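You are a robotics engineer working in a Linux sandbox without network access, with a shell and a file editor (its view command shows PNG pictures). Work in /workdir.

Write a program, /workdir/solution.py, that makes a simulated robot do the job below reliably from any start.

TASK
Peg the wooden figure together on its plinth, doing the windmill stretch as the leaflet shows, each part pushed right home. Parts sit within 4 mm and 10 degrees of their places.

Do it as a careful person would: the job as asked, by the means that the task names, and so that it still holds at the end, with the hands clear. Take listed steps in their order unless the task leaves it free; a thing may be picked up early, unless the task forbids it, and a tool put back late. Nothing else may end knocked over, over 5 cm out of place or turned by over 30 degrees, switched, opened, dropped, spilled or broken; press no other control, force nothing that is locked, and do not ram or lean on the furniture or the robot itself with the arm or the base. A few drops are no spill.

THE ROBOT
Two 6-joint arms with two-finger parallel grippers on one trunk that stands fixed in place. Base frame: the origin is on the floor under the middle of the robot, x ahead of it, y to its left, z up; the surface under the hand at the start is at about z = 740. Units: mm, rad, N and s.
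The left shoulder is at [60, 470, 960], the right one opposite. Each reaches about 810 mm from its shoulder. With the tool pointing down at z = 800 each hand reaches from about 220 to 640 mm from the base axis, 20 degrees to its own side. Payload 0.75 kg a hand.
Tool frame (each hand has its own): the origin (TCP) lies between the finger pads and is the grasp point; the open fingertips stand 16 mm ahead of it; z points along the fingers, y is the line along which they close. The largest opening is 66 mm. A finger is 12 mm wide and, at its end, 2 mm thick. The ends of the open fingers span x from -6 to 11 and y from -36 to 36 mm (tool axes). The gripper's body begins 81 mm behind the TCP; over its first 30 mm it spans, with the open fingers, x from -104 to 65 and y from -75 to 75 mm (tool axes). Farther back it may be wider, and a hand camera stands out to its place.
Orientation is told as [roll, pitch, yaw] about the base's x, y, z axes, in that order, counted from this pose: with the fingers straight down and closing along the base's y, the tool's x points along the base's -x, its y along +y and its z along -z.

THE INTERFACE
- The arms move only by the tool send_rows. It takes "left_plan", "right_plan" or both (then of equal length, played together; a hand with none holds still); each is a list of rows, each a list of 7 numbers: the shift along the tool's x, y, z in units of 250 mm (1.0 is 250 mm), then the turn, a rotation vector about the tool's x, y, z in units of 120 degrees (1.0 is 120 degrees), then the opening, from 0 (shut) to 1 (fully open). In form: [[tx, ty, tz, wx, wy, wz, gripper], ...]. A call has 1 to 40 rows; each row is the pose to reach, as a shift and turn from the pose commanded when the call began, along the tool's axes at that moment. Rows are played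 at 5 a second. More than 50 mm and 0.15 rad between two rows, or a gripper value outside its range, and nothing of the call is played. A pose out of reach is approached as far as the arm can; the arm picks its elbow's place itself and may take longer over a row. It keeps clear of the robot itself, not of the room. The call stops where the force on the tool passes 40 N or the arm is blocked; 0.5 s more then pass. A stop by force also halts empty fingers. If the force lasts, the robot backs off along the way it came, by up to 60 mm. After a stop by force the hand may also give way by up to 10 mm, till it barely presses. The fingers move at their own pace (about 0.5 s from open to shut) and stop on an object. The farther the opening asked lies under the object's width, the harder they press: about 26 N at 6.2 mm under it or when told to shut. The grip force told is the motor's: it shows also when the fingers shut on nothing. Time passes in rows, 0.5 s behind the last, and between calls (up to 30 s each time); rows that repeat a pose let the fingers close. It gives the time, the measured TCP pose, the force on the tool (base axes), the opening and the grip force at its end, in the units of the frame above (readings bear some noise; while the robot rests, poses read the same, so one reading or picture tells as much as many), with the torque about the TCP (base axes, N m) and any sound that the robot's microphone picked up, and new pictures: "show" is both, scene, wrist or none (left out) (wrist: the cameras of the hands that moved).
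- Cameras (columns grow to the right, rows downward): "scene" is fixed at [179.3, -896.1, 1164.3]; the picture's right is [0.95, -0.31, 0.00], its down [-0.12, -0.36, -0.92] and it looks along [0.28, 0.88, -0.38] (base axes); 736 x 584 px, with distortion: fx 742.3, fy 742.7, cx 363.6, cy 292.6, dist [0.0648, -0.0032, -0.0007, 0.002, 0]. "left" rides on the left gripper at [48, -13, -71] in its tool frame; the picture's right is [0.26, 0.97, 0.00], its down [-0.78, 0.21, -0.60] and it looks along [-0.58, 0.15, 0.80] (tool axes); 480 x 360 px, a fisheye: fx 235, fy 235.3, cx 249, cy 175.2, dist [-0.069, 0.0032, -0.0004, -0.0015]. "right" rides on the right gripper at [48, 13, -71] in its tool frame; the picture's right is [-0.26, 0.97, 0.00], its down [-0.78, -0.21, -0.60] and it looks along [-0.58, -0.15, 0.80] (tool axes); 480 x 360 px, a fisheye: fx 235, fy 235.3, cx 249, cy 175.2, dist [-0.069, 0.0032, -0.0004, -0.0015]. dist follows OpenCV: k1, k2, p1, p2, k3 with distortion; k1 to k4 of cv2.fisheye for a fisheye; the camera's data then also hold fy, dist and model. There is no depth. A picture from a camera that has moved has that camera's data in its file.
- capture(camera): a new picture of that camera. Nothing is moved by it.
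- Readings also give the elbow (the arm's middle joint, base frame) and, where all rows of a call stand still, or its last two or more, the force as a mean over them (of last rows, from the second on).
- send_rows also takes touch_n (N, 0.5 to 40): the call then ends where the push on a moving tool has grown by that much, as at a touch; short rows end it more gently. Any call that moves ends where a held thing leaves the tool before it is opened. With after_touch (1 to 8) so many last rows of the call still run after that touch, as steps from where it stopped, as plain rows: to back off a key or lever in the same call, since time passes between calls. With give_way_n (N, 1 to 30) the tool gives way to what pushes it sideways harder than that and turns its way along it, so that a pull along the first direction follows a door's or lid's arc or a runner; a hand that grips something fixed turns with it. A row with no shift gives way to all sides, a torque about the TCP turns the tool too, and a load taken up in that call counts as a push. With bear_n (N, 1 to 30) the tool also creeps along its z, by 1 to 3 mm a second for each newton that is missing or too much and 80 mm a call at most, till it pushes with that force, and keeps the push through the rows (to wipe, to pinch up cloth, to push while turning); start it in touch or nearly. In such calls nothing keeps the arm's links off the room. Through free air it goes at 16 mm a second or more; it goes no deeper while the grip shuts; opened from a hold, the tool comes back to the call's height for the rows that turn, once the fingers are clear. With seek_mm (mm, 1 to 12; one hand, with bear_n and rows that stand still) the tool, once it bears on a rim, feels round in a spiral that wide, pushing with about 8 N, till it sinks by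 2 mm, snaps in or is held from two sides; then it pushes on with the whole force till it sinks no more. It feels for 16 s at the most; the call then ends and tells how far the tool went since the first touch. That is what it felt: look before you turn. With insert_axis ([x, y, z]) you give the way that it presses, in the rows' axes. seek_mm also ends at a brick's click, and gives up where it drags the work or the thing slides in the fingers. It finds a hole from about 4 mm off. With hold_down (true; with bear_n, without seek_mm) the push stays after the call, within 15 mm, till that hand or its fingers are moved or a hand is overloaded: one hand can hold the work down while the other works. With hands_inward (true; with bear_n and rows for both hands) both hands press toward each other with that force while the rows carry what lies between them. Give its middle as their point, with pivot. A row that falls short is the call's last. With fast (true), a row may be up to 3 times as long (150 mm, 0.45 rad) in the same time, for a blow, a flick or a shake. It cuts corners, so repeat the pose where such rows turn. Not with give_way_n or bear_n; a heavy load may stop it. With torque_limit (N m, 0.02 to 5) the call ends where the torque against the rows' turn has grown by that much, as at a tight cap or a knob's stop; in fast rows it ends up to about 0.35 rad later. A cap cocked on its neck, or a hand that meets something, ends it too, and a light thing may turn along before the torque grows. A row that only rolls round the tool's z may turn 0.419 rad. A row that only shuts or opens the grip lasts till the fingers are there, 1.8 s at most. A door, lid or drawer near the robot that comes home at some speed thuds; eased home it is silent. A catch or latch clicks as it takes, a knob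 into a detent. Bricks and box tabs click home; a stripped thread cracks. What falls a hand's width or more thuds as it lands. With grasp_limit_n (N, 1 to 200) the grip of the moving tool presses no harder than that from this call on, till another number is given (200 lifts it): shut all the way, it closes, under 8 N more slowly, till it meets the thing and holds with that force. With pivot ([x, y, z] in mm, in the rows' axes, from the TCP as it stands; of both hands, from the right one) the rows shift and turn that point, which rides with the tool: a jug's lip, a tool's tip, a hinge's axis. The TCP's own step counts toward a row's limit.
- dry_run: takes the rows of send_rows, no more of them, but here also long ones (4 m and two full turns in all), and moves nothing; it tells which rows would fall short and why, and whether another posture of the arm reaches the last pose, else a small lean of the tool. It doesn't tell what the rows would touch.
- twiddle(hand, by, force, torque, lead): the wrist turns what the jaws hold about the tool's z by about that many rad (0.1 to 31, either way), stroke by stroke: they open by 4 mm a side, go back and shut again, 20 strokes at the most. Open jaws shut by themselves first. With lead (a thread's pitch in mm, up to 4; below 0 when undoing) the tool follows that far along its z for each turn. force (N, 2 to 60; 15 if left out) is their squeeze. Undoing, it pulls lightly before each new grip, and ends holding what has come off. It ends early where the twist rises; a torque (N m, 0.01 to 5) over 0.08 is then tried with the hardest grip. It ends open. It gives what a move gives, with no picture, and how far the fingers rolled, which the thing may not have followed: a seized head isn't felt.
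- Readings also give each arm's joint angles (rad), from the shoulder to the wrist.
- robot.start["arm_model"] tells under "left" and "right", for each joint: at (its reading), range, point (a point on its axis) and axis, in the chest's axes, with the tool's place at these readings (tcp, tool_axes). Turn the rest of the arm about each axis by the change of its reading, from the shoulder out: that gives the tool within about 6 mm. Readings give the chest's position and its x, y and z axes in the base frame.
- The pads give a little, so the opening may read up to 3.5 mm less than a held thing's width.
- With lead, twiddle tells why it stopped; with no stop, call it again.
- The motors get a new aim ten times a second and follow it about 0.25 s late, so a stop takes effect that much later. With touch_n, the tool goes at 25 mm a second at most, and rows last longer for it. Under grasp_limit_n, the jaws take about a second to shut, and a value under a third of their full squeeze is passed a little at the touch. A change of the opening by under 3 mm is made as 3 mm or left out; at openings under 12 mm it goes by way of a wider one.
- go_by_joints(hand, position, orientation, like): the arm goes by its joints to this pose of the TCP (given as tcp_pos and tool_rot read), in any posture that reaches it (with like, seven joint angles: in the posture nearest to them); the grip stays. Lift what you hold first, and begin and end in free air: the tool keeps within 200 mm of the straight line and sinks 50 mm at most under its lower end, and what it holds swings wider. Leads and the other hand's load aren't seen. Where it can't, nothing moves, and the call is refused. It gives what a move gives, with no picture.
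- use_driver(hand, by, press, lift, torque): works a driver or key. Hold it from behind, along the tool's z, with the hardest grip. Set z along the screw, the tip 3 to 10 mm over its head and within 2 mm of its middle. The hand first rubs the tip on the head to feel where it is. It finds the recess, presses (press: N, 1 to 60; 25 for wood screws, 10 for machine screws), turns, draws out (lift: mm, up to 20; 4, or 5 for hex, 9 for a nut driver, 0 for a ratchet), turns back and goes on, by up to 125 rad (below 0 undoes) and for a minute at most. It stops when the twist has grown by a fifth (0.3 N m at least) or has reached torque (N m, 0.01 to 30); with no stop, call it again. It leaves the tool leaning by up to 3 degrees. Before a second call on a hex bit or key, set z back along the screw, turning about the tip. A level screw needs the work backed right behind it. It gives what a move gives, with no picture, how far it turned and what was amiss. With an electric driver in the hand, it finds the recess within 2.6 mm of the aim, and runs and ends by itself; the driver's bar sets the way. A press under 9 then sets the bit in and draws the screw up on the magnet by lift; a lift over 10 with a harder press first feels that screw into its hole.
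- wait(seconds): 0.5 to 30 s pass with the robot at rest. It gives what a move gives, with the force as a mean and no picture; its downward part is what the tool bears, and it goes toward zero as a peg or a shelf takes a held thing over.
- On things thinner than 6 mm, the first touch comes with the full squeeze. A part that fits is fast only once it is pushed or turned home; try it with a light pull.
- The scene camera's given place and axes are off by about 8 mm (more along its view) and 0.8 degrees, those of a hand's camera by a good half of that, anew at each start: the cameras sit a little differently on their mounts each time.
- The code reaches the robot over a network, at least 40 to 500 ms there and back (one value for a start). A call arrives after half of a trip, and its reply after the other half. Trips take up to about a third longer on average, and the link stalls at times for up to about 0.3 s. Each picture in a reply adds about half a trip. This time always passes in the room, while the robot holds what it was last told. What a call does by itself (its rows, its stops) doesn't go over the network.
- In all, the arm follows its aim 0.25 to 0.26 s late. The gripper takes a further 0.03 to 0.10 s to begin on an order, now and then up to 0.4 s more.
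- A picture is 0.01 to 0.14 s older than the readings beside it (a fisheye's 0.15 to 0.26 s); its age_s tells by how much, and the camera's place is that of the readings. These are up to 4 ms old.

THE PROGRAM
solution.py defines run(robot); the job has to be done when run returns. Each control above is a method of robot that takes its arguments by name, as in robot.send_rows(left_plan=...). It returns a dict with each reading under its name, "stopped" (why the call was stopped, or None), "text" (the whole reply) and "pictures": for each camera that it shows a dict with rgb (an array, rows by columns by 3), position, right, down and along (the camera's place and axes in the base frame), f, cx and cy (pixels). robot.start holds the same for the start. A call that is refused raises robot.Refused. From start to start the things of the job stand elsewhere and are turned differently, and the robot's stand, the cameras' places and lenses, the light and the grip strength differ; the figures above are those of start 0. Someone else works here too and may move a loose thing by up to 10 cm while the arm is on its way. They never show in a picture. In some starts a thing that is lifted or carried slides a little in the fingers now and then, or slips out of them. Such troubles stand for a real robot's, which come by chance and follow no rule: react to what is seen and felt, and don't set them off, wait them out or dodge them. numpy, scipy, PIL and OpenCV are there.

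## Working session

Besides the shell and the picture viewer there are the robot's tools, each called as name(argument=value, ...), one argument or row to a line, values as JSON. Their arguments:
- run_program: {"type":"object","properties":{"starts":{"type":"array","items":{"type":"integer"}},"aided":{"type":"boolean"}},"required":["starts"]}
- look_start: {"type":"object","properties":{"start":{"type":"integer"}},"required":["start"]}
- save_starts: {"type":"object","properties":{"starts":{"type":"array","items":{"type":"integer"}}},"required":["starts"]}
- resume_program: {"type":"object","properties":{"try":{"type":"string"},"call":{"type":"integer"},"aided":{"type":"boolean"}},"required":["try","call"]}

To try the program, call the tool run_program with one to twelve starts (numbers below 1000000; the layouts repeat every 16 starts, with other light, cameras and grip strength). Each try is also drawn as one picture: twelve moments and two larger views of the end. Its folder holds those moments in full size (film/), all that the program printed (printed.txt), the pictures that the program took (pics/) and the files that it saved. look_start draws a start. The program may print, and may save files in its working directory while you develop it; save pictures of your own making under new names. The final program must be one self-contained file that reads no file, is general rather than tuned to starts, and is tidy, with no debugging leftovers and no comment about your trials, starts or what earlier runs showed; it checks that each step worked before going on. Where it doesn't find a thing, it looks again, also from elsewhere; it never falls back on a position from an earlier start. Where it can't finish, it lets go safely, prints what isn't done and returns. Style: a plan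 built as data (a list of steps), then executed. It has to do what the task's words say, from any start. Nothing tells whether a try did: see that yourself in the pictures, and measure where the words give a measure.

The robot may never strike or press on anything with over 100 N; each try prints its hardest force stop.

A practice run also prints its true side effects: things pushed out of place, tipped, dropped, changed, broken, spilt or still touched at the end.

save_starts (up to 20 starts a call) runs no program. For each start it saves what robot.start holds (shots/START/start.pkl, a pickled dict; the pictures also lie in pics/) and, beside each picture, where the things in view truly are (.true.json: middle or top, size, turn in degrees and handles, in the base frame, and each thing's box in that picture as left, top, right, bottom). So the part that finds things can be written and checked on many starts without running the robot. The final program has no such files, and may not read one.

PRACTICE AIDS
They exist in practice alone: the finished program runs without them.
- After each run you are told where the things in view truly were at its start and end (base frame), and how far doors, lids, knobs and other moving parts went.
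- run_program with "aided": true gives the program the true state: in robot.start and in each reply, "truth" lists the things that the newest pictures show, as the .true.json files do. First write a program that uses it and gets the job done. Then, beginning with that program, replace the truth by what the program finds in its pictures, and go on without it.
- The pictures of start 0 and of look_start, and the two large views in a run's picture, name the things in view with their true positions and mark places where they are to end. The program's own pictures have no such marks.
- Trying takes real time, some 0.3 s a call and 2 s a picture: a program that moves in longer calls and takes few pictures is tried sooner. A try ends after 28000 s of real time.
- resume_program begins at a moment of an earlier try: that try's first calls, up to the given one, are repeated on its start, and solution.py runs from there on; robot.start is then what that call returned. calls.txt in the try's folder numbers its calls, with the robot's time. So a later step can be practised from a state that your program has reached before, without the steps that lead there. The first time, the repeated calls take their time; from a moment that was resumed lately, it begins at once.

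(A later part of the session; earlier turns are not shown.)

```bash
cd /workdir; cat dev/world.py dev/room.py
```

```text
from arm import *

# ---------------------------------------------------------------- the robot and what it sees


class Trouble(Exception):
    """A step did not work as planned."""


class World:
    """The robot, its cameras and the kit, kept up to date from every reply and picture."""

    def __init__(self, robot):
        self.robot, self.belief, self.rng = robot, Belief(), np.random.default_rng(0)
        self.arms = {hand: Arm(self.belief, hand, robot.start) for hand in ('left', 'right')}
        self.cameras = {hand: arm.camera for hand, arm in self.arms.items()}
        self.cameras['scene'] = Thing(self.belief, 'camera', told_pose(robot.start['pictures']['scene']), doubt(8, 0.012))
        self.greens, self.things, self.traces, self.failed_grips = {}, [], [], []
        self.board = self.plinth = None

    def other(self, arm):
        return self.arms['left' if arm.hand == 'right' else 'right']

    def add(self, kind, carrier, pose, deviations):
        place = pose if carrier is None else inverse(carrier.pose) @ pose
        self.things.append(Thing(self.belief, kind, place, deviations, carrier))
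        return self.things[-1]

    def loose(self, kind=None):
        """The parts that lie about, neither held nor built in."""
        return [thing for thing in self.things[2:] if thing.carrier is self.board and kind in (None, thing.kind)]

    def figure(self):
        """The parts that are built in."""
        return [thing for thing in self.things if thing.carrier is self.plinth]

    def view(self, name, picture=None, masked=True):
        """A picture of that camera, with the robot taken out of it."""
        if picture is None:
            picture = self.robot.capture(camera=name)['pictures'][name]
        view = View(picture, self.cameras[name], self.greens.get(name))
        for arm in self.arms.values():
            if arm.hand != name:
                centres, radii = arm.balls(arm.q[None], arm.opening)
                view.mask_balls(np.c_[centres[0], radii + 4][radii > 0])
            for finger in arm.fingers if masked else ():
                loft = finger.shape.lofts[0]
                for low, high in zip(loft.levels[:-1], loft.levels[1:]):
                    points = finger.shape.points[np.abs(finger.shape.points[:, 2] - (low + high) / 2) <= (high - low) / 2]
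                    view.mask(carry(finger.pose, points), 2)
        return view

    def coarse_guess(self, view):
        """The errors with which the board's green and the plinth's black mat best fill their places in the view."""
        things, eye, covariance = (self.board, self.plinth), view.pose[:3, 3], self.belief.covariance
        link = np.concatenate([self.belief.link(view, thing) for thing in things])
        variances, ways = np.linalg.eigh(link @ covariance @ link.T)
        ways, deviations = ways[:, variances > 1e-7], np.sqrt(variances[variances > 1e-7])
        rows, columns = (7 * index for index in np.nonzero(view.clear[::7, ::7]))
        rays, chance = view.rays(np.c_[columns, rows]).astype(np.float32), view.chance[:, rows, columns]
        # What is dark or coloured may stand before the board; the white table does not.
        as_board, as_mat = 1.2 * chance[GREEN] - 0.8 * chance[WHITE] - 0.2, 0.6 * chance[BLACK] - chance[GREEN] - 0.3

        def covered(index, draws, height, middle, half):
            pose, steps = things[index].pose, (draws * deviations @ ways.T)[:, 6 * index:6 * index + 6]
            back = inverse(frame(pose[:3, 3] + steps[:, :3], Rotation.from_rotvec(steps[:, 3:]).as_matrix() @ pose[:3, :3]))
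            start, way = carry(back, eye).astype(np.float32)[..., None], back[:, :3, :3].astype(np.float32) @ rays.T
            spots = start[:, :2] + way[:, :2] * (height - start[:, 2:]) / np.minimum(way[:, 2:], -1e-3)
            return (np.abs(spots[:, 0] - middle[0]) < half[0]) & (np.abs(spots[:, 1] - middle[1]) < half[1])

        draws = np.zeros((1, len(deviations)))
        for size in (1.1, 0.6, 0.4, 0.25, 0.15, 0.1, 0.06, 0.03):
            more = np.repeat(draws, 400 // len(draws), 0)
            draws = np.concatenate([draws, more + size * self.rng.normal(size=more.shape)])
            green = covered(0, draws, 0, BOARD_MIDDLE, BOARD_HALF) & ~covered(1, draws, 8, (0, 0), (97, 77))
            fits = green @ as_board + covered(1, draws, 18, (0, 0), (85, 65)) @ as_mat - np.square(draws).sum(1)
            draws = draws[np.argsort(-fits)[:10]]
        return covariance @ link.T @ ways @ (draws[0] / deviations)

    def absorb(self, views):
        """Corrects the belief by the views; one in which the plinth may lie far off is first fitted by colours."""
        link = self.belief.link(views[0], self.plinth)[:3]
        scatter = np.sqrt(np.trace(link @ self.belief.covariance @ link.T)) / np.linalg.norm(self.plinth.middle - views[0].pose[:3, 3])
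        reach, guess = (10, self.coarse_guess(views[0])) if scatter * views[0].focal[0] > 8 else (24, 0)
        self.traces = self.belief.absorb(views, self.things, self.things, reach, guess)
        return views

    def look(self, *names, enough=0.35):
        """Takes and absorbs views; where a hand finds less than enough of the plinth's edges, its arm is doubted."""
        self.board.loosen(doubt([0.05, 0.05, 0], [0, 0, 1e-4]))
        views = self.absorb([self.view(name) for name in names])
        share, count = self.seen(self.plinth, views[0])
        if names[0] in self.arms and share < enough and count > 50:
            arm = self.arms[names[0]]
            self.reconsider(views, arm.slots, np.r_[arm.LASTING / 3, arm.LOCAL * 2])
        return views

    def reconsider(self, views, slots, deviations):
        """Doubts these errors anew, if the views last absorbed then fit clearly better; tells whether they do."""
        matches = sum(trace.matches() for trace in self.traces)
        self.belief.retract()
        covariance = self.belief.covariance.copy()
        self.belief.fade(slots, 1, deviations)
        self.absorb(views)
        if sum(trace.matches() for trace in self.traces) > 1.15 * matches + 15:
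            return True
        self.belief.retract()
        self.belief.covariance = covariance
        self.absorb(views)
        return False

    def seen(self, thing, view=None):
        """The share of the thing's edges that the last look, or this view of it, found, and how many were in sight."""
        traces = [trace for trace in self.traces if trace.thing is thing and view in (None, trace.view)]
        count = sum(len(trace.points) for trace in traces)
        return sum(trace.matches() for trace in traces) / max(count, 1), count

    def lacks(self, thing):
        """Whether the last look should have shown the thing, and did not."""
        share, count = self.seen(thing)
        return share < 0.15 and count > 25

    def find_fingers(self, arm):
        """Learns how the hand's camera sits on its mount from where it sees the fingers."""
        view = self.view(arm.hand, masked=False)
        self.belief.absorb([view], arm.fingers, arm.fingers)

    def send(self, arm, rows, **options):
        reply = self.robot.send_rows(**{arm.hand + '_plan': rows}, **options)
        for each in self.arms.values():
            each.read(reply)
        return reply

    def follow(self, arm, aims):
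        """Sends the joint aims after the first, which is the present one."""
        for first in range(0, len(aims) - 1, 40):
            stopped = self.send(arm, arm.rows(aims[first], aims[first + 1:first + 41]))['stopped']
            if stopped:
                arm.slack = np.zeros(6)
                raise Trouble(f'the {arm.hand} arm stopped: {stopped}')
            if arm.held is not None and arm.opening < EMPTY:
                raise Trouble(f'the {arm.held.kind} has left the fingers')

    def move(self, arm, path, pace=30, rest=1, corners=False):
        """Leads the arm along a joint path at this many millimetres a row."""
        aims = arm.aims(subdivided(np.array([arm.q, *np.repeat(path, 1 + corners, 0)]), pace, pace / 250))
        self.follow(arm, np.concatenate([aims[:1], subdivided(aims, 45, 0.135), np.repeat(aims[-1:], rest, 0)]))

    def line(self, arm, goal):
        """The joint path that takes the tool straight to the goal."""
        step = gap(goal, arm.pose)
        count = int(max(np.linalg.norm(step[:3]) / 10, np.linalg.norm(step[3:]) / 0.05)) + 1
        path = arm.joints_for(np.array([nudged(arm.pose, step * (i + 1) / count) for i in range(count)]))
        if joint_margin(path).min() < -0.13 or np.abs(np.diff([arm.q, *path], axis=0)).max() > 0.7:
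            raise Trouble(f'the {arm.hand} arm cannot reach that far')
        return path

    def glide(self, arm, goal, pace=12):
        self.move(arm, self.line(arm, goal), pace)

    def inch(self, arm, goal, askew=np.inf, stiffness=15):
        """A short glide without the shoulder, whose friction is too coarse for it; gives by how far each joint trails its aim.

        Where that would leave the tool more than askew radians off, the shoulder has to take part.
        """
        q = arm.joints_near(goal, arm.q[1], stiffness)
        if stride(arm.pose_at(q), goal)[1] > askew:
            self.glide(arm, goal, 3)
            return arm.slack
        aims = arm.aims(subdivided(np.array([arm.q, q]), 2, 0.015))
        aims[1:, 1], arm.slack[1] = arm.q[1], 0
        self.follow(arm, np.concatenate([aims, aims[-1:]]))
        return aims[-1] - arm.q

    def set_fingers(self, arm, opening, **options):
        arm.opening_asked = float(np.clip(opening, 0, FULL_OPENING))
        return self.send(arm, arm.rows(arm.q, np.array([arm.q] * 2)), **options)
from world import *

# ---------------------------------------------------------------- keeping clear

ROOMY, CRUISE, STAND_FRONT = 22, 170, 190
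SKINS = {kind: thinned(shape.points, 7) for kind, shape in SHAPES.items() if kind != 'board'}


def surroundings(world, points, slim):
    """Distance from the table, the leaflets behind the board, the things beside it and the robot's stand."""
    x, y, z = np.moveaxis(carry(inverse(world.board.pose), points), -1, 0)
    over_board = (np.abs(x - BOARD_MIDDLE[0]) < BOARD_HALF[0] + 3) & (np.abs(y - BOARD_MIDDLE[1]) < BOARD_HALF[1] + 3)
    ground = np.where(over_board, z, z + BOARD_THICKNESS)
    leaflets = 0.87 * (215 + 60 * slim + 0.55 * z - x)
    beside = np.maximum(y + 345 + 60 * slim, z - 45)
    stand = np.maximum(points[..., 0] - STAND_FRONT, points[..., 2] - 840)
    return np.minimum(np.minimum(ground, leaflets), np.minimum(beside, stand))


def room_from(things, points, radii):
    """The least distance of each set of balls from these things."""
    room = np.full(points.shape[:-1], ROOMY + 5.0)
    for thing in things:
        local = carry(inverse(thing.pose), points)
        near = np.maximum(thing.shape.low - local, local - thing.shape.high).max(-1) - radii < ROOMY + 5
        if near.any():
            room[near] = np.minimum(room[near], thing.shape.distance(local[near]) - np.broadcast_to(radii, near.shape)[near])
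    return room.min(-1)


def room_for(world, things, points, radii):
    return np.minimum((surroundings(world, points, radii == 0) - radii).min(-1), room_from(things, points, radii))


def standing(world, *but):
    """The things that no hand holds."""
    return [thing for thing in world.things if thing not in but and not isinstance(thing.carrier, Arm)]


def room_between(points, radii, others, other_radii):
    big, other_big = radii > 0, other_radii > 0
    others = np.concatenate([others[other_big], thinned(others[~other_big], 25)])
    other_radii = np.r_[other_radii[other_big], np.full(len(others) - other_big.sum(), 14)]
    keep = big | (np.arange(len(radii)) % 4 == 0)
    far = cdist(points[:, keep].reshape(-1, 3), others) - other_radii
    return (far.min(1).reshape(len(points), -1) - radii[keep]).min(1)


def with_load(arm, q, opening, load):
    points, radii = arm.balls(q, opening)
    if load is not None:
        kind, grip = load
        points = np.concatenate([points, carry(arm.pose_at(q) @ grip, SKINS[kind])], 1)
        radii = np.r_[radii, np.zeros(len(SKINS[kind]))]
    return points, radii


def load_of(arm):
    return None if arm.held is None else (arm.held.kind, arm.held.place)


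def room_of(world, arm, q):
    """The room that the arm and its load have in each posture, the other arm standing as it does."""
    other = world.other(arm)
    points, radii = with_load(arm, q, arm.opening, load_of(arm))
    others, other_radii = with_load(other, other.q[None], other.opening, load_of(other))
    return np.minimum(room_for(world, standing(world), points, radii), room_between(points, radii, others[0], other_radii) - 15)


# ---------------------------------------------------------------- routes

JOINT_REACH = np.array([600, 600, 450, 200, 230, 110])


def way_length(a, b):
    return np.linalg.norm((b - a) * JOINT_REACH, axis=-1)


def route(world, arm, goal):
    """Corners of a clear joint path to the goal: high if it can be, tight only near its ends, and easy on the shoulder."""
    start, rng, kind = arm.q, world.rng, arm.held and arm.held.kind
    at_start, at_goal = room_of(world, arm, np.array([start, goal]))

    def is_clear(a, b):
        q = np.linspace(a, b, int(way_length(a, b) / 14) + 2)
        needed = np.minimum(at_start + 0.15 * way_length(q, start), at_goal + 0.15 * way_length(q, goal)) - 3
        needed = np.minimum(needed, ROOMY)
        return all((room_of(world, arm, q[i::3]) >= needed[i::3]).all() for i in range(min(3, len(q))))

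    def ways_out(q):
        tool = arm.pose_at(q)
        shifts = [np.array([0, 0, up]) - back * tool[:3, 2] for back in (0, 50, 110) for up in (0, 50, 110, 190)]
        return [way for way in arm.joints_for(shifted(tool, np.array(shifts[1:]))) if joint_margin(way) > -0.05]

    def lowness(q):
        return np.maximum(0, world.board.pose[2, 3] + CRUISE + 60 * bool(arm.held) - arm.pose_at(q)[..., 2, 3]) / 20

    def tucked(q):
        """Postures near q, with the same shoulder angle, in which the shoulder can lift."""
        near = np.clip(q + rng.normal(size=(600, 6)) * (0.05, 0, 0.25, 0.7, 0.5, 0.1), JOINT_LOW, JOINT_HIGH)
        near = near[np.argsort(way_length(near, q) + 4000 * overload(near, kind))[:150]]
        return near[room_of(world, arm, near) > ROOMY][:15]

    def toil(a, b):
        return 20000 * np.max([overload(q, kind) for q in (a + 0 * b, (a + b) / 2, b + 0 * a)], 0) * ((a - b)[..., 1] > 0.01)

    nodes = [start, goal, *ways_out(start), *ways_out(goal)]
    for end in (start, goal):
        if overload(end, kind) > 0:
            nodes.extend(tucked(end))
    checked = {}
    for extra in (0, 20, 40, 80, 120):
        centres = np.linspace(start, goal, 5)[rng.integers(5, size=extra * 2)] - (0, 0.35, 0, 0, 0, 0)
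        fresh = np.clip(centres + rng.normal(size=centres.shape) * (0.3, 0.35, 0.4, 0.4, 0.4, 0.4), JOINT_LOW, JOINT_HIGH)
        if extra:
            nodes.extend(fresh[room_of(world, arm, fresh) > ROOMY][:extra])
        points = np.array(nodes)
        low = (lowness(points)[:, None] + lowness(points) + 2 * lowness((points[:, None] + points) / 2)) / 4
        lengths = way_length(points[:, None], points) * (1 + low) + toil(points[:, None], points) + 60
        for _ in range(120):
            for pair, clear in checked.items():
                if not clear:
                    lengths[pair] = lengths[pair[::-1]] = np.inf
            far, before = dijkstra(lengths.T, indices=1, return_predecessors=True)
            if np.isinf(far[0]):
                break
            order = [0]
            while order[-1] != 1:
                order.append(before[order[-1]])
            for pair in zip(order[:-1], order[1:]):
                if pair not in checked:
                    checked[pair] = is_clear(*points[list(pair)])
                if not checked[pair]:
                    break
            else:
                return points[order[1:]]
    raise Trouble(f'there is no clear way for the {arm.hand} arm')


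def travel(world, arm, goal):
    world.move(arm, route(world, arm, goal), 26 if arm.held else 36, rest=2, corners=True)
```

```bash
cd /workdir; cat dev/holds.py
```

```text
from room import *

# ---------------------------------------------------------------- ways to hold the parts

UP = np.array([0, 0, 1.0])
DOWN = np.diag([-1.0, 1, -1])
PAD, SHALLOW, TIP = np.array([[2, 0, 5], [3, 0, 10], [3.6, 0, 12]])
BACK, RISE, SWEEP = 50, 32, 45


class Hold:
    """Where the tool stands in a part's frame, how wide the part is there, and how ill it suits pegging."""

    def __init__(self, at, width, tilt, cost, heading=0, flip=False, pad=PAD):
        R = rot_z(np.radians(heading)) @ rot_y(-np.radians(tilt)) @ DOWN @ rot_z(np.pi * flip)
        self.tool, self.width, self.cost = frame(at - R @ pad, R), width, cost
        self.opening = min(FULL_OPENING, width + 18)
        self.tilt, self.flip, self.at = tilt, flip, at
        self.risk = 2 * flip + 4 * np.isinf(cost)


def holds_at(at, width, tilts, best, extra=0, heading=0, pad=PAD):
    return [Hold(at, width, tilt, extra + abs(tilt - best) / 12 + 3 * flip, heading, flip, pad)
            for tilt in tilts for flip in (False, True)]


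def holds_by_peg(height, headings=(0,), tilts=(10, 30, 45, 60)):
    """Holds with the fingertips on the peg that a part has on top: good for carrying only."""
    return [Hold((0, 0, height + 8.2), 8, tilt, np.inf, heading, pad=TIP) for tilt in tilts for heading in headings]


def holds_of_trunk():
    """The trunk widens toward its weight, so the fingertips' leading corners go as far along it as they open."""
    return [Hold((33, 0, 50), 64.7, tilt, abs(tilt - 30) / 12 + 3 * flip, 0, flip, np.array([8.8 if flip else -1.6, 0, 16]))
            for tilt in (15, 25, 35, 45, 55) for flip in (False, True)]


HOLDS = {
    'shoe': holds_at((-2, 0, 16.5), 29, range(-45, 46, 15), 35) + holds_by_peg(24, range(0, 360, 20)),
    'shin': holds_at((0, 0, 46), 31, range(0, 121, 15), 45) + holds_by_peg(66),
    'thigh': holds_at((0, 0, 48), 40, range(0, 121, 15), 45) + holds_by_peg(70),
    'hip block': holds_at((0, 0, 19), 46, range(0, 51, 10), 30, heading=90) + holds_by_peg(34, range(0, 180, 20)),
    'pegged arm': (holds_at((0, 0, 66), 22, range(45, 106, 15), 60) + holds_at((0, 0, 114), 26, range(15, 76, 15), 60, 3)
                   + holds_at((0, 0, 66), 22, range(45, 106, 15), 60, 2, pad=SHALLOW)),
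    'trunk': holds_of_trunk(),
    'wristband arm': (holds_at((0, 0, 62), 22, range(45, 106, 15), 60)
                      + holds_at((0, 0, 62), 22, range(45, 106, 15), 60, 2, pad=SHALLOW)),
    'head': holds_at((0, 0, 26), 42, range(0, 106, 15), 30),
}


def holds_across(kind, heights):
    """Shallow holds across a round part that lies."""
    loft = SHAPES[kind].lofts[0]
    return [Hold((0, 0, z), 2 * np.interp(z, loft.levels, loft.outlines[:, 0, 0]), tilt, np.inf, pad=SHALLOW)
            for z in heights for tilt in range(45, 151, 15)]


def holds_on_faces(at, width, pointing):
    """Holds with the fingertips on the underside and the top of a part that lies on its side."""
    holds = [Hold((0, 0, 0), width, tilt, np.inf, 0, flip, TIP) for tilt in range(-45, 46, 15) for flip in (False, True)]
    for hold in holds:
        hold.tool = frame(at, rot_z(np.radians(pointing - 90)) @ rot_x(np.pi / 2)) @ hold.tool
    return holds


# Further holds, which only serve to pick up a part that has fallen.
AROUND = range(0, 360, 15)
RIGHTING_HOLDS = {
    'shoe': (holds_at((-2, 0, 10), 30, range(60, 301, 20), 0, pad=SHALLOW) + holds_by_peg(24, AROUND, (75, 90, 105, 120))
             + holds_on_faces((0, 9.5, 12), 24, -90) + holds_on_faces((0, -9.5, 12), 24, 90)),
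    'shin': holds_across('shin', (8, 30, 46, 60)),
    'thigh': holds_across('thigh', (10, 28, 46, 62)),
    'hip block': (holds_at((0, 0, 12), 45, range(60, 181, 15), 0, heading=90, pad=SHALLOW)
                  + holds_at((0, 0, 12), 45, range(105, 166, 15), 0, heading=-90, pad=SHALLOW)
                  + holds_by_peg(34, AROUND[:12], (75, 90, 105))
                  + [hold for y in (-16, 16) for side in (-1, 1) for hold in holds_on_faces((10 * side, y, 17), 34, 90 + 90 * side)]),
    'pegged arm': holds_across('pegged arm', (8, 36, 66, 92, 120)),
    'trunk': holds_by_peg(106, AROUND, (30, 50, 70, 90)) + [
        Hold((0, 0, 6), 32, tilt, np.inf, heading, pad=TIP) for tilt in (120, 140, 160, 180) for heading in AROUND[::2]],
    'wristband arm': holds_across('wristband arm', (14, 38, 62, 90, 109)),
    'head': holds_across('head', (22,)),
}
RESTS = {kind: frame([0, 0, 7.45], rot_y(np.radians(28.85))) if kind == 'trunk' else np.eye(4) for kind in HOLDS}
SPINS = {kind: frame(R=rot_z(np.arange(count) * 2 * np.pi / count))
         for kind in HOLDS for count in [36 if kind in ROUND else 2 if kind == 'hip block' else 1]}


def reach_costs(arm, kind, tools, way, lenient=False):
    """The postures for coming, holding and lifting at each of these tool frames, and how awkward they are."""
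    shifts = [np.zeros(3), -tools[..., :3, 2] * BACK, way * RISE]
    q = arm.joints_for(np.stack([shifted(tools, shift) for shift in shifts], -3))
    margin = joint_margin(q).min(-1)
    costs = (20 * np.maximum(0, 0.3 - margin) + 0.5 * np.abs(q[..., 0, 3]) + 0.2 * np.abs(q[..., 0, 5])
             + 10 * overload(q[..., 2, :], kind))
    return q, np.where((margin > -0.08 * lenient) & (np.ptp(q, axis=-2).max(-1) < 0.8), costs, np.inf)


def stance(world, things, arm, kind, tools, opening, way, lenient=False):
    """The cost and the index of the best of these tool frames for taking or leaving a part among the things."""
    q, costs = reach_costs(arm, kind, tools, way, lenient)
    best, least = (np.inf, None), -3 if lenient else 2
    for i in np.argsort(costs):
        if costs[i] >= best[0]:
            break
        points, radii = arm.balls(np.concatenate([q[i], (q[i, :1] + q[i, 1:]) / 2]), opening)
        palm, fingers = radii > 0, points[:, radii == 0]
        room = room_for(world, things, points[:, palm], radii[palm]).min() - 3
        if room > least and room_for(world, things, fingers, 0).min() > least:
            room = min(room, room_for(world, things, fingers + 7 * UP, 0).min() + 3)
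            best = min(best, (costs[i] + 10 * (max(0, 15 - room) / 12) ** 2, i), key=lambda found: found[0])
    return best


def free_rests(world, things, kind, rest):
    """Poses in which such a part can rest like this on the board among the things, and how hemmed in it is there."""
    rest = shifted(rest, -carry(rest, SHAPES[kind].centre) * (1, 1, 0))
    turns = np.radians(np.arange(0, 360 / len(SPINS[kind]) if rest[2, 2] > 0.99 else 360, 20))
    spots = np.stack(np.meshgrid(np.arange(-125, 180, 20), np.arange(-280, 281, 20), 0), -1).reshape(-1, 1, 3)
    places = (frame(spots, rot_z(turns)) @ rest).reshape(-1, 4, 4)
    foot = thinned(SKINS[kind][carry(rest, SKINS[kind])[:, 2] < 9], 8)
    low = carry(places, foot)[..., :2]
    inside = (BOARD_HALF - np.abs(low - BOARD_MIDDLE)).min((1, 2)) > 5
    off_stubs = SHAPES[kind].distance(carry(inverse(places), np.c_[STUBS, np.full(len(STUBS), 5)])).min(1) > 10
    poses = world.board.pose @ places[inside & off_stubs]
    skin, others = thinned(SKINS[kind], 14), [thing for thing in things if thing is not world.board]
    room = np.concatenate([np.minimum(room_from(things, carry(shifted(some, 12 * UP), skin), 0), room_from(others, carry(some, foot), 0))
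                           for some in np.array_split(poses, 40)])
    return poses[room > 8], np.maximum(0, 16 - room[room > 8]) / 3


def falling_risk(world, things, points, radius):
    """How likely a part of this size that tips over at each of these points is to hit something or leave the board."""
    edge = (BOARD_HALF - np.abs(carry(inverse(world.board.pose), points)[:, :2] - BOARD_MIDDLE)).min(1)
    others = np.concatenate([carry(thing.pose, thinned(SKINS[thing.kind], 20)) for thing in things if thing is not world.board])
    return np.maximum(0, 40 + radius - np.minimum(edge, cdist(points[:, :2], others[:, :2]).min(1))) / 5


class Leg:
    """One carry: this arm takes the part by this hold to its seat if final, and else to the rest or any free spot."""

    def __init__(self, part, arm, hold, spin, rest=None, final=False):
        self.part, self.arm, self.hold, self.spin, self.rest, self.final = part, arm, hold, spin, rest, final


def plan_hold(world, part, things, holds, rate):
    """The best way to take the part where it is, by one of these holds as rate() prices them, if there is one."""
    best, spins = (np.inf, None), SPINS[part.kind]
    for hold in sorted(holds, key=rate):
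        for arm in world.arms.values():
            extra = rate(hold) + 6 * world.failed_grips.count((arm, hold))
            if extra < best[0]:
                tools, way = part.pose @ spins @ hold.tool, UP * (part.carrier is world.board)
                cost, i = stance(world, things, arm, part.kind, tools, hold.opening, way)
                if cost + extra < best[0]:
                    best = cost + extra, Leg(part, arm, hold, spins[i])
    return best[1]


def plan_righting(world, part, things):
    """A way to take a fallen part so that the hand can turn it as nearly upright as may be, if there is one."""
    def rate(hold):
        return 8 * max(0.9, slant(-(RESTS[part.kind] @ hold.tool)[:3, 2])) + hold.risk / 2

    fallen = slant(part.pose[:3, 2]) > 0.65
    return plan_hold(world, part, things, HOLDS[part.kind] + RIGHTING_HOLDS[part.kind], rate) if fallen else None


class Shove:
    """A sweep of this arm's shut fingers from a tool frame, given in the part's frame, along a shift."""

    def __init__(self, part, arm, tool, shift):
        self.part, self.arm, self.tool, self.shift = part, arm, tool, shift


def plan_shove(world, part, things):
    """A way to shove a part that cannot be taken toward the robot and away from the things, if there is one."""
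    rng, skin, count = world.rng, carry(part.pose, SKINS[part.kind]), 300
    ways = rot_z(rng.uniform(0, 2 * np.pi, count))[:, :, 0]
    rooms = room_from(things, skin + ways[:, None, None] * np.linspace(0, SWEEP, 5)[:, None, None] + 5 * UP, 0)
    after = carry(inverse(world.board.pose), part.middle + SWEEP * ways)[:, :2]
    others = np.concatenate([carry(thing.pose, SKINS[thing.kind]) for thing in things if thing is not world.board])
    gains = (np.minimum(cdist(part.middle + SWEEP * ways, others).min(1), 90) - SWEEP * ways[:, 0] + rng.normal(0, 8, count)
             - 3 * np.maximum(0, np.abs(after - BOARD_MIDDLE) - BOARD_HALF + 40).sum(1))
    for i in sorted(np.flatnonzero(rooms.min(1) > min(rooms[0, 0], 2) - 1), key=lambda i: -gains[i]):
        for arm in list(world.arms.values()) * 6:
            x, y, _ = part.middle - arm.shoulder
            R = rot_z(np.arctan2(y, x) + rng.normal(0, 0.5)) @ rot_y(-rng.uniform(0, 1.1)) @ DOWN @ rot_z(rng.normal(0, 0.7))
            spot = (part.middle + skin[rng.integers(len(skin))]) / 2
            tools = frame(spot - R @ (4, 0, 16) - ways[i] * np.arange(0, 70, 3)[:, None], R)
            fingers = carry(tools, hand_balls(0)[len(PALM):, :3])
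            tool = tools[np.argmax(room_from([part], fingers, 0) > 5)]
            q = arm.joints_for(shifted(tool, np.r_[-BACK * R[:, 2:].T, -20 * R[:, 2:].T, np.outer((0, 0.5, 1), ways[i] * SWEEP)]))
            if joint_margin(q).min() > 0.02 and np.ptp(q, axis=0).max() < 0.8:
                points, radii = arm.balls(q, 0)
                if min(room_for(world, things, points, radii).min(), room_from([part], points[:3], radii).min()) > 3:
                    return Shove(part, arm, inverse(part.pose) @ tool, ways[i] * SWEEP)
    return None


def plan_carry(world, part, seat, now, later=None, avoid=()):
    """The cost and the legs of the best way to bring the part to its seat.

    It is taken from among the things of now. With later, it is first put by, away from the points to avoid,
    to be fetched from among those things.
    """
    grips = [(arm, hold) for arm in world.arms.values() for hold in HOLDS[part.kind]]
    around = now if later is None else now + [thing for thing in later if thing not in now]
    rests, hemmed = free_rests(world, around, part.kind, RESTS[part.kind])
    poses = np.concatenate([[part.pose, seat], rests])
    ways = np.array([UP, seat[:3, 2]] + [UP] * len(rests))
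    spins = SPINS[part.kind]
    costs = np.array([reach_costs(arm, part.kind, poses[:, None] @ spins @ hold.tool, ways[:, None])[1].min(1)
                      for arm, hold in grips])
    extras = np.zeros_like(costs) + [[hold.risk / 2] for _, hold in grips]
    extras[:, 0] += [6 * world.failed_grips.count(grip) for grip in grips]
    extras[:, 1] += [hold.cost for _, hold in grips]
    extras[:, 2:] += 5 + hemmed + np.maximum(0, 150 - cdist(rests[:, :3, 3], np.reshape(avoid, (-1, 3)))).sum(1) / 3
    chosen = {}
    for _ in range(1500):
        total, path = cheapest(costs + extras, later is not None)
        if np.isinf(total):
            break
        unchecked = [edge for edge in path[:1] + path[::-1] if edge not in chosen]
        if not unchecked:
            return total, [Leg(part, *grips[grip], spins[chosen[grip, start]], poses[end], end == 1)
                           for (grip, start), (_, end) in zip(path[::2], path[1::2])]
        for grip, at in unchecked:
            arm, hold = grips[grip]
            things = now if at == 0 else around if at > 1 else later or now
            tools = poses[at] @ spins @ hold.tool
            costs[grip, at], chosen[grip, at] = stance(world, things, arm, part.kind, tools, hold.opening, ways[at])
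            if np.isinf(costs[grip, at]):
                break
    return np.inf, []


def cheapest(costs, by_a_rest):
    """The best path of (grip, pose) pairs from pose 0 to pose 1, through up to two of the other poses."""
    taken, history, best = costs[:, 0], [], (np.inf, [])
    for legs in range(1, 4 if costs.shape[1] > 2 else 2):
        if legs > 1:
            left = taken[:, None] + costs[:, 2:]
            again = left.min(0) + costs[:, 2:]
            history.append((left, again))
            taken = again.min(1)
        grip = np.argmin(taken + costs[:, 1])
        total, path = taken[grip] + costs[grip, 1], [(grip, 1)]
        for left, again in reversed(history):
            rest = np.argmin(again[grip])
            path = [(np.argmin(left[:, rest]), rest + 2), (grip, rest + 2)] + path
            grip = path[0][0]
        if total < best[0] and (legs > 1 or not by_a_rest):
            best = total, [(grip, 0)] + path
    return best
```

```bash
cd /workdir; cat dev/handle.py
```

```text
from find import *

# ---------------------------------------------------------------- taking and setting down


def watch(world, part, *cameras):
    """Looks at the part, and seeks it close by if it is not where it was believed to be; tells whether it was seen."""
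    views = world.look(*cameras)
    share, count = world.seen(part)
    if share > 0.4 or count <= 10:
        return True
    pose, found = refit(world, views, part, [part.pose])
    if found < max(0.33, share + 0.1):
        return share > 0.25
    world.belief.retract()
    part.put(part.carrier, pose, doubt(2, 0.04))
    world.absorb(views)
    return True


def expect(world, part, *cameras):
    if not watch(world, part, *cameras):
        if part.carrier is world.board:
            world.things.remove(part)
        raise Trouble(f'the {part.kind} is not where it should be')


def steer(world, arm, part, goal, within, tries):
    """Goes to the tool frame that goal() gives, looking and correcting till it is this near."""
    for attempt in range(tries):
        middle = part.middle
        if attempt:
            world.inch(arm, goal(), 0.035)
        else:
            world.glide(arm, goal(), 8)
        expect(world, part, arm.hand)
        if np.linalg.norm(part.middle - middle) > 6:
            raise Trouble(f'the {part.kind} gave way to the hand')
        shift, angle = stride(arm.pose, goal())
        if shift + 30 * angle < within:
            break


def approach(world, arm, part, place, opening):
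    """Brings the tool, opened this wide, to this frame on the part."""
    def tool(back):
        return part.pose @ place @ frame([0, 0, -back])

    park(world, world.other(arm))
    arm.opening_asked = opening
    planned = tool(BACK)
    travel(world, arm, arm.joints_for(planned))
    part.loosen(doubt([1.5, 1.5, 0.3], [0.01, 0.01, 0.04]))
    expect(world, part, arm.hand)
    shift, angle = stride(planned, tool(BACK))
    if shift + 50 * angle > 15:
        raise Trouble(f'the {part.kind} lies otherwise than it seemed')
    steer(world, arm, part, lambda: tool(22), 3.5, 3)
    steer(world, arm, part, lambda: tool(0), 1.8, 4)


def shove(world, plan):
    """Shoves a part along; where it ends up has to be found anew."""
    arm = plan.arm
    approach(world, arm, plan.part, plan.tool, 0)
    world.things.remove(plan.part)
    world.inch(arm, shifted(arm.pose, plan.shift))
    world.glide(arm, shifted(arm.pose @ frame([0, 0, -BACK]), -plan.shift / 4))
    park(world, arm)


def grasp(world, leg):
    arm, hold, part = leg.arm, leg.hold, leg.part
    approach(world, arm, part, leg.spin @ hold.tool, hold.opening)
    world.set_fingers(arm, 0)
    world.set_fingers(arm, 0)
    if not (-1.6 if hold.width > 60 else -5) < arm.opening - hold.width < 4:
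        raise Trouble(f'the fingers missed the {part.kind}')
    arm.held, arm.taken_from = part, part.carrier
    part.put(arm, part.pose, doubt(2, 0.04))
    expect(world, part, arm.hand)


def lift(world, arm, way=UP):
    """Draws the held part straight off what it stands on."""
    start = arm.pose
    for far in (3, 7, 12):
        world.inch(arm, shifted(start, far * way))
    arm.taken_from = None
    world.inch(arm, shifted(start, RISE * way), np.inf if overload(arm.q, arm.held.kind) else 0)


def take(world, leg):
    """Grasps the part and lifts it till it hangs free, also if it swings in the fingers."""
    arm, part = leg.arm, leg.part
    grasp(world, leg)
    lift(world, arm)
    for _ in range(7):
        part.loosen(doubt(1.5, 0.04))
        watch(world, part, arm.hand)
        if carry(part.pose, SKINS[part.kind])[:, 2].min() > world.board.pose[2, 3] + 10:
            break
        world.glide(arm, shifted(arm.pose, 20 * UP), 6)


def holding(part, pose):
    """The tool frame that puts the held part in this pose."""
    return pose @ inverse(part.place)


def mouth_from(part, pose):
    """Where the part's mouth is, counted from where it would be in this pose."""
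    return carry(part.pose - pose, mouth_of(part.kind))


def bring_over(world, arm, goal, way):
    """Carries the held part over the pose that goal() gives, turned about its hole as suits the arm; gives that turn."""
    part, spins = arm.held, SPINS[arm.held.kind]
    _, best = stance(world, standing(world), arm, part.kind, holding(part, goal() @ spins), arm.opening + 12, way, lenient=True)
    if best is None:
        raise Trouble(f'the {part.kind} lies badly in the hand')
    travel(world, arm, arm.joints_for(holding(part, shifted(goal(), way * (RISE + 6)) @ spins[best])))
    part.loosen(doubt(2, 0.05))
    watch(world, part, arm.hand, 'scene')
    return spins[best]


def hover(world, arm, pose, within):
    """Inches the held part to the pose till the readings put it there."""
    for _ in range(4):
        miss = mouth_from(arm.held, pose)
        if np.linalg.norm(miss * (1, 1, 0.4)) < within and stride(arm.held.pose, pose)[1] < 0.04:
            break
        world.inch(arm, holding(arm.held, pose))


def line_up(world, arm, goal, height, within):
    """Brings the held part to this height over the pose that goal() gives; tells whether it was seen there.

    The shoulder is set first, well above, to the angle that it should have where the part touches down.
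    """
    part = arm.held

    def tool(above):
        return holding(part, shifted(goal(), (height + above) * UP))

    for attempt in range(6):
        askew = stride(arm.pose_at(arm.joints_near(tool(-3), arm.q[1])), tool(-3))[1] > 0.012 * (1 + attempt ** 2 / 4)
        if askew:
            world.move(arm, [arm.joints_near(tool(8), world.line(arm, tool(-3))[-1, 1])], 6)
        else:
            hover(world, arm, shifted(goal(), (height + 1.5) * UP), 2 * within)
        before = mouth_from(part, goal())
        part.loosen(doubt(0.4, 0.008))
        seen = watch(world, part, arm.hand, 'scene')
        if not askew and np.linalg.norm(mouth_from(part, goal()) - before) < 2 * within:
            break
    hover(world, arm, shifted(goal(), height * UP), within)
    return seen


def lower(world, arm, pose, heights):
    """Inches the held part down to these heights over the pose, till something stops it; gives the height reached."""
    for height in heights:
        lead = world.inch(arm, holding(arm.held, shifted(pose, height * UP)))
        reached = mouth_from(arm.held, pose)[2]
        if reached > height + 2.3:
            arm.slack = lead
            break
    return reached


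def let_go(world, arm, carrier, pose, deviations):
    """Opens the hand and draws it off; the part is left about at this pose."""
    part, wide = arm.held, arm.opening > 60
    world.set_fingers(arm, arm.opening + 16)
    part.put(carrier, pose, deviations)
    arm.held = arm.taken_from = None
    if wide:
        # The fingers barely clear the trunk, and the figure would follow the least sideways drag.
        narrower = shifted(arm.pose, -5 * pose[:3, 0])
        world.inch(arm, shifted(narrower, 3 * UP))
        world.inch(arm, shifted(narrower, 12 * UP))
        world.glide(arm, shifted(narrower, BACK * UP), 6)
    else:
        world.glide(arm, arm.pose @ frame([0, 0, -BACK]))
    return part


def set_down(world, arm, pose):
    place = inverse(world.board.pose) @ pose
    place = place @ bring_over(world, arm, lambda: world.board.pose @ place, UP)
    line_up(world, arm, lambda: world.board.pose @ place, 6, 1.5)
    lower(world, arm, world.board.pose @ place, (2, -1, -3))
    place[:2, 3] = (inverse(world.board.pose) @ arm.held.pose)[:2, 3]
    part = let_go(world, arm, world.board, world.board.pose @ place, STANDING if place[2, 2] > 0.99 else doubt(2, 0.04))
    expect(world, part, arm.hand)


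def put_away(world, arm):
    """Sets the held part down on a free spot: as it should stand, or as nearly so as the hand can, to tip over by itself."""
    part, things, best = arm.held, standing(world), (np.inf, None)
    pointing = holding(part, RESTS[part.kind])[:3, 2]
    for angle in (0, np.pi / 2) if part.kind in ROUND else np.arange(0, slant(-pointing) + 0.15, 0.15):
        rest = frame(R=turn(angle * unit(np.cross(UP, pointing)))) @ RESTS[part.kind]
        rests, extras = free_rests(world, things, part.kind, shifted(rest, -carry(rest, part.shape.points)[:, 2].min() * UP))
        if angle:
            extras += 60 * angle + falling_risk(world, things, carry(rests, part.shape.centre), part.shape.radius)
        tools = holding(part, rests[:, None] @ SPINS[part.kind])
        costs = reach_costs(arm, part.kind, tools, UP)[1].min(1, initial=np.inf) + extras
        for i in np.argsort(costs)[:150]:
            if costs[i] >= best[0]:
                break
            cost = stance(world, things, arm, part.kind, tools[i], arm.opening + 16, UP)[0] + extras[i]
            best = min(best, (cost, rests[i]), key=lambda found: found[0])
    if best[1] is None:
        raise Trouble(f'there is no place for the {part.kind}')
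    set_down(world, arm, best[1])


def clear_hand(world, arm):
    """Empties the hand and takes it aside."""
    part = arm.held
    if part is not None:
        world.set_fingers(arm, 0)
        if arm.opening < EMPTY:
            world.things.remove(part)
            arm.held = arm.taken_from = None
        elif arm.taken_from is not None:
            let_go(world, arm, arm.taken_from, part.pose, doubt(2, 0.04))
        else:
            if room_from(standing(world), carry(part.pose, SKINS[part.kind]), 0) < 8:
                on_neck = part.kind == 'head' and part.middle[2] > world.board.pose[2, 3] + 150
                lift(world, arm, part.pose[:3, 2] if on_neck else UP)
            put_away(world, arm)
    if arm.opening_asked == 0:
        world.set_fingers(arm, arm.opening + 24)
    if room_of(world, arm, arm.q[None])[0] < 15:
        back_off(world, arm)
    park(world, arm)


def let_down(world, arm):
    """The last resort: lowers what the hand holds till it touches something, and leaves it there."""
    depth = carry(arm.held.pose, SKINS[arm.held.kind])[:, 2].min() - world.board.pose[2, 3] + 20
    world.send(arm, arm.rows(arm.q, world.line(arm, shifted(arm.pose, -min(depth, 380) * UP))), touch_n=8)
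    let_go(world, arm, world.board, arm.held.pose, doubt(5, 0.1))


def back_off(world, arm):
    """Draws the empty hand out of a tight place, straight back if that is clear."""
    ways = unit([-arm.pose[:3, 2], UP - arm.pose[:3, 2], UP])
    postures = arm.joints_for(shifted(arm.pose, ways[:, None] * np.linspace(8, BACK, 4)[:, None]))
    rooms = [room_of(world, arm, q).mean() if joint_margin(q).min() > -0.1 else -np.inf for q in postures]
    best = np.argmax(np.array(rooms) + (4, 2, 0))
    if np.isfinite(rooms[best]):
        world.move(arm, postures[best], 8)
        world.look(arm.hand, 'scene')


# ---------------------------------------------------------------- pegging


def nearest_spin(kind, pose, seat):
    """The seat, turned about its peg as such a part in this pose is, as far as it may be turned."""
    seats = seat @ SPINS[kind]
    return seats[np.argmax((seats[:, :3, :3] * pose[:3, :3]).sum((1, 2)))]


def off_seat(kind, pose, seat):
    """How far the holes of such a part stand proud of their pegs' feet, how far aside, and by how many radians it leans."""
    place = inverse(nearest_spin(kind, pose, seat)) @ pose
    shifts = carry(place, HOLES[kind]) - HOLES[kind]
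    return shifts[:, 2].max(), np.linalg.norm(shifts[:, :2], axis=1).max(), np.linalg.norm(place[:2, 2])


def is_home(kind, pose, seat):
    proud, aside, lean = off_seat(kind, pose, seat)
    return abs(proud) < 3 and aside < 3.5 and lean < 0.11


def next_aim(misses):
    """Where a peg most likely stands, counted from where it is seen, after the hole has missed it at these points."""
    spots = np.mgrid[-3:3.1:0.25, -3:3.1:0.25].reshape(2, -1).T

    def catches(points):
        return 0.85 * np.exp(-(cdist(np.reshape(points, (-1, 2)), spots) / 1.1) ** 4)

    odds = np.exp(-np.square(spots).sum(1) / 2.5) * np.prod(1 - catches(misses), 0)
    return np.r_[spots[np.argmax(catches(spots) @ odds)], 0]


def push_home(world, arm, seat, aim=0):
    """Lowers the held part along its peg, presses it down and eases off; tells whether it is home."""
    part = arm.held
    lower(world, arm, shifted(seat(), aim), (3, 0, -1.5))
    eased = arm.q + arm.slack
    world.follow(arm, eased + np.array([0, 2, 4, 4, 4, 0, 0])[:, None] * arm.strain(-UP))
    part.loosen(doubt(1.5, 0.04))
    world.plinth.loosen(doubt([0.3, 0.3, 0], [0, 0, 0.002]))
    expect(world, part, arm.hand, 'scene')
    proud, aside, _ = off_seat(part.kind, part.pose, seat())
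    return proud < 4 and aside < 5


def draw_up(world, arm, seat):
    """Draws the held part up till it is clear of its peg."""
    part = arm.held
    start, proud = part.pose, min(PEG_LENGTH, mouth_from(part, seat())[2])
    for far in np.arange(PEG_LENGTH + 4 - proud, 0, -5)[::-1]:
        world.inch(arm, holding(part, shifted(start, far * UP)))
    arm.taken_from = None


def fit_upright(world, arm, seat):
    """Feels for the upright peg with light touches, and pushes the held part home on it."""
    part, misses = arm.held, []
    for _ in range(12):
        aim = next_aim(misses)
        if not line_up(world, arm, lambda: shifted(seat(), aim), PEG_LENGTH + 2.5, 0.5):
            raise Trouble(f'the {part.kind} is not to be seen in the hand')
        entered = lower(world, arm, shifted(seat(), aim), [PEG_LENGTH - 5]) < PEG_LENGTH - 2.3
        misses.append(mouth_from(part, seat())[:2])
        if entered and push_home(world, arm, seat, aim):
            return
        draw_up(world, arm, seat)
    raise Trouble(f'the {part.kind} does not go on')


def watch_neck(world, arm):
    """Looks at the held head and at the figure, which sways at the least push; gives the frame of its neck."""
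    arm.held.loosen(doubt(0.3, 0.015))
    for part in world.figure():
        if part.kind != 'shoe':
            part.loosen(doubt([2, 1, 0.3], 0.006 if part.kind in ('trunk', 'wristband arm') else 0.02))
    expect(world, arm.held, arm.hand, 'scene')
    return next(part.pose @ NECK for part in world.figure() if part.kind == 'trunk')


def face_neck(world, arm, seat):
    """Brings the hole of the held head exactly before the neck."""
    head = arm.held
    world.glide(arm, holding(head, seat() @ frame([0, 0, NECK_LENGTH + 8])), 6)
    for _ in range(7):
        neck = watch_neck(world, arm)
        proud, aside, _ = off_seat('head', head.pose, neck)
        if aside < 0.7 and proud < NECK_LENGTH + 5.5:
            break
        world.inch(arm, holding(head, frame(carry(neck, [0, 0, NECK_LENGTH + 3]), seat()[:3, :3])), 0.06, 40)


def slide_along(world, arm, seat, end):
    """Slides the held head along the neck till it is this far from home; tells whether it got there.

    Where it binds, the figure gives way; the head is then eased round about till the figure springs back.
    """
    head, neck, binds = arm.held, watch_neck(world, arm), 0
    proud = off_seat('head', head.pose, neck)[0]
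    way, line = np.sign(end - proud), (inverse(seat()) @ neck)[:2, 3] * (proud > NECK_LENGTH)
    for _ in range(22):
        easing = rot_z(2.4 * binds - 2.4)[:2, :2] @ (inverse(seat()[:3, :3]) @ UP)[:2] * min(binds, 1 + binds / 12)
        depth = way * min(way * off_seat('head', head.pose, seat())[0] + 4, way * proud + 7, way * end + 2)
        world.inch(arm, holding(head, seat() @ frame([*(line + easing), depth])), 0.06, 40)
        neck = watch_neck(world, arm)
        before, proud = proud, off_seat('head', head.pose, neck)[0]
        if way * (end - proud) < 0.6 or (way * (end - proud) < 1.6 and binds > 1):
            return True
        binds = binds + 1 if way * (proud - before) < 1 else 0
    return False


def draw_off_neck(world, arm, seat):
    slide_along(world, arm, seat, NECK_LENGTH + 3)
    arm.taken_from = None


def fit_head(world, arm, seat):
    for _ in range(3):
        face_neck(world, arm, seat)
        if slide_along(world, arm, seat, 0):
            return
        draw_off_neck(world, arm, seat)
    raise Trouble('the head does not go on')


def leave_home(world, arm, seat):
    """Lets the part go on its seat and looks at it."""
    part = let_go(world, arm, world.plinth, seat(), doubt(2, 0.03))
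    expect(world, part, arm.hand, 'scene')
    if is_home(part.kind, part.pose, seat()):
        part.put(world.plinth, seat(), doubt(0.3, 0.004) * (1 + 3 * (part.kind == 'head')))


def peg_on(world, arm, place):
    """Pegs the held part at this place on the plinth."""
    def seat():
        return world.plinth.pose @ place

    place = place @ bring_over(world, arm, seat, seat()[:3, 2])
    if follow_plinth(world):
        place = place @ bring_over(world, arm, seat, seat()[:3, 2])
    (fit_head if arm.held.kind == 'head' else fit_upright)(world, arm, seat)
    leave_home(world, arm, seat)


def reseat(world, leg, place, bare):
    """Takes hold of a built part that leans or stands proud, and brings it home with all that it is pegged to."""
    def seat():
        return world.plinth.pose @ place

    arm, part = leg.arm, leg.part
    grasp(world, leg)
    place = inverse(world.plinth.pose) @ nearest_spin(part.kind, part.pose, seat())
    if part.kind == 'head':
        home, draw_off = slide_along(world, arm, seat, 0), draw_off_neck
    else:
        world.glide(arm, holding(part, shifted(seat(), max(0, mouth_from(part, seat())[2]) * UP)), 3)
        home, draw_off = push_home(world, arm, seat), draw_up
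    if home or not bare:
        leave_home(world, arm, seat)
    else:
        draw_off(world, arm, seat)
        peg_on(world, arm, place)
```

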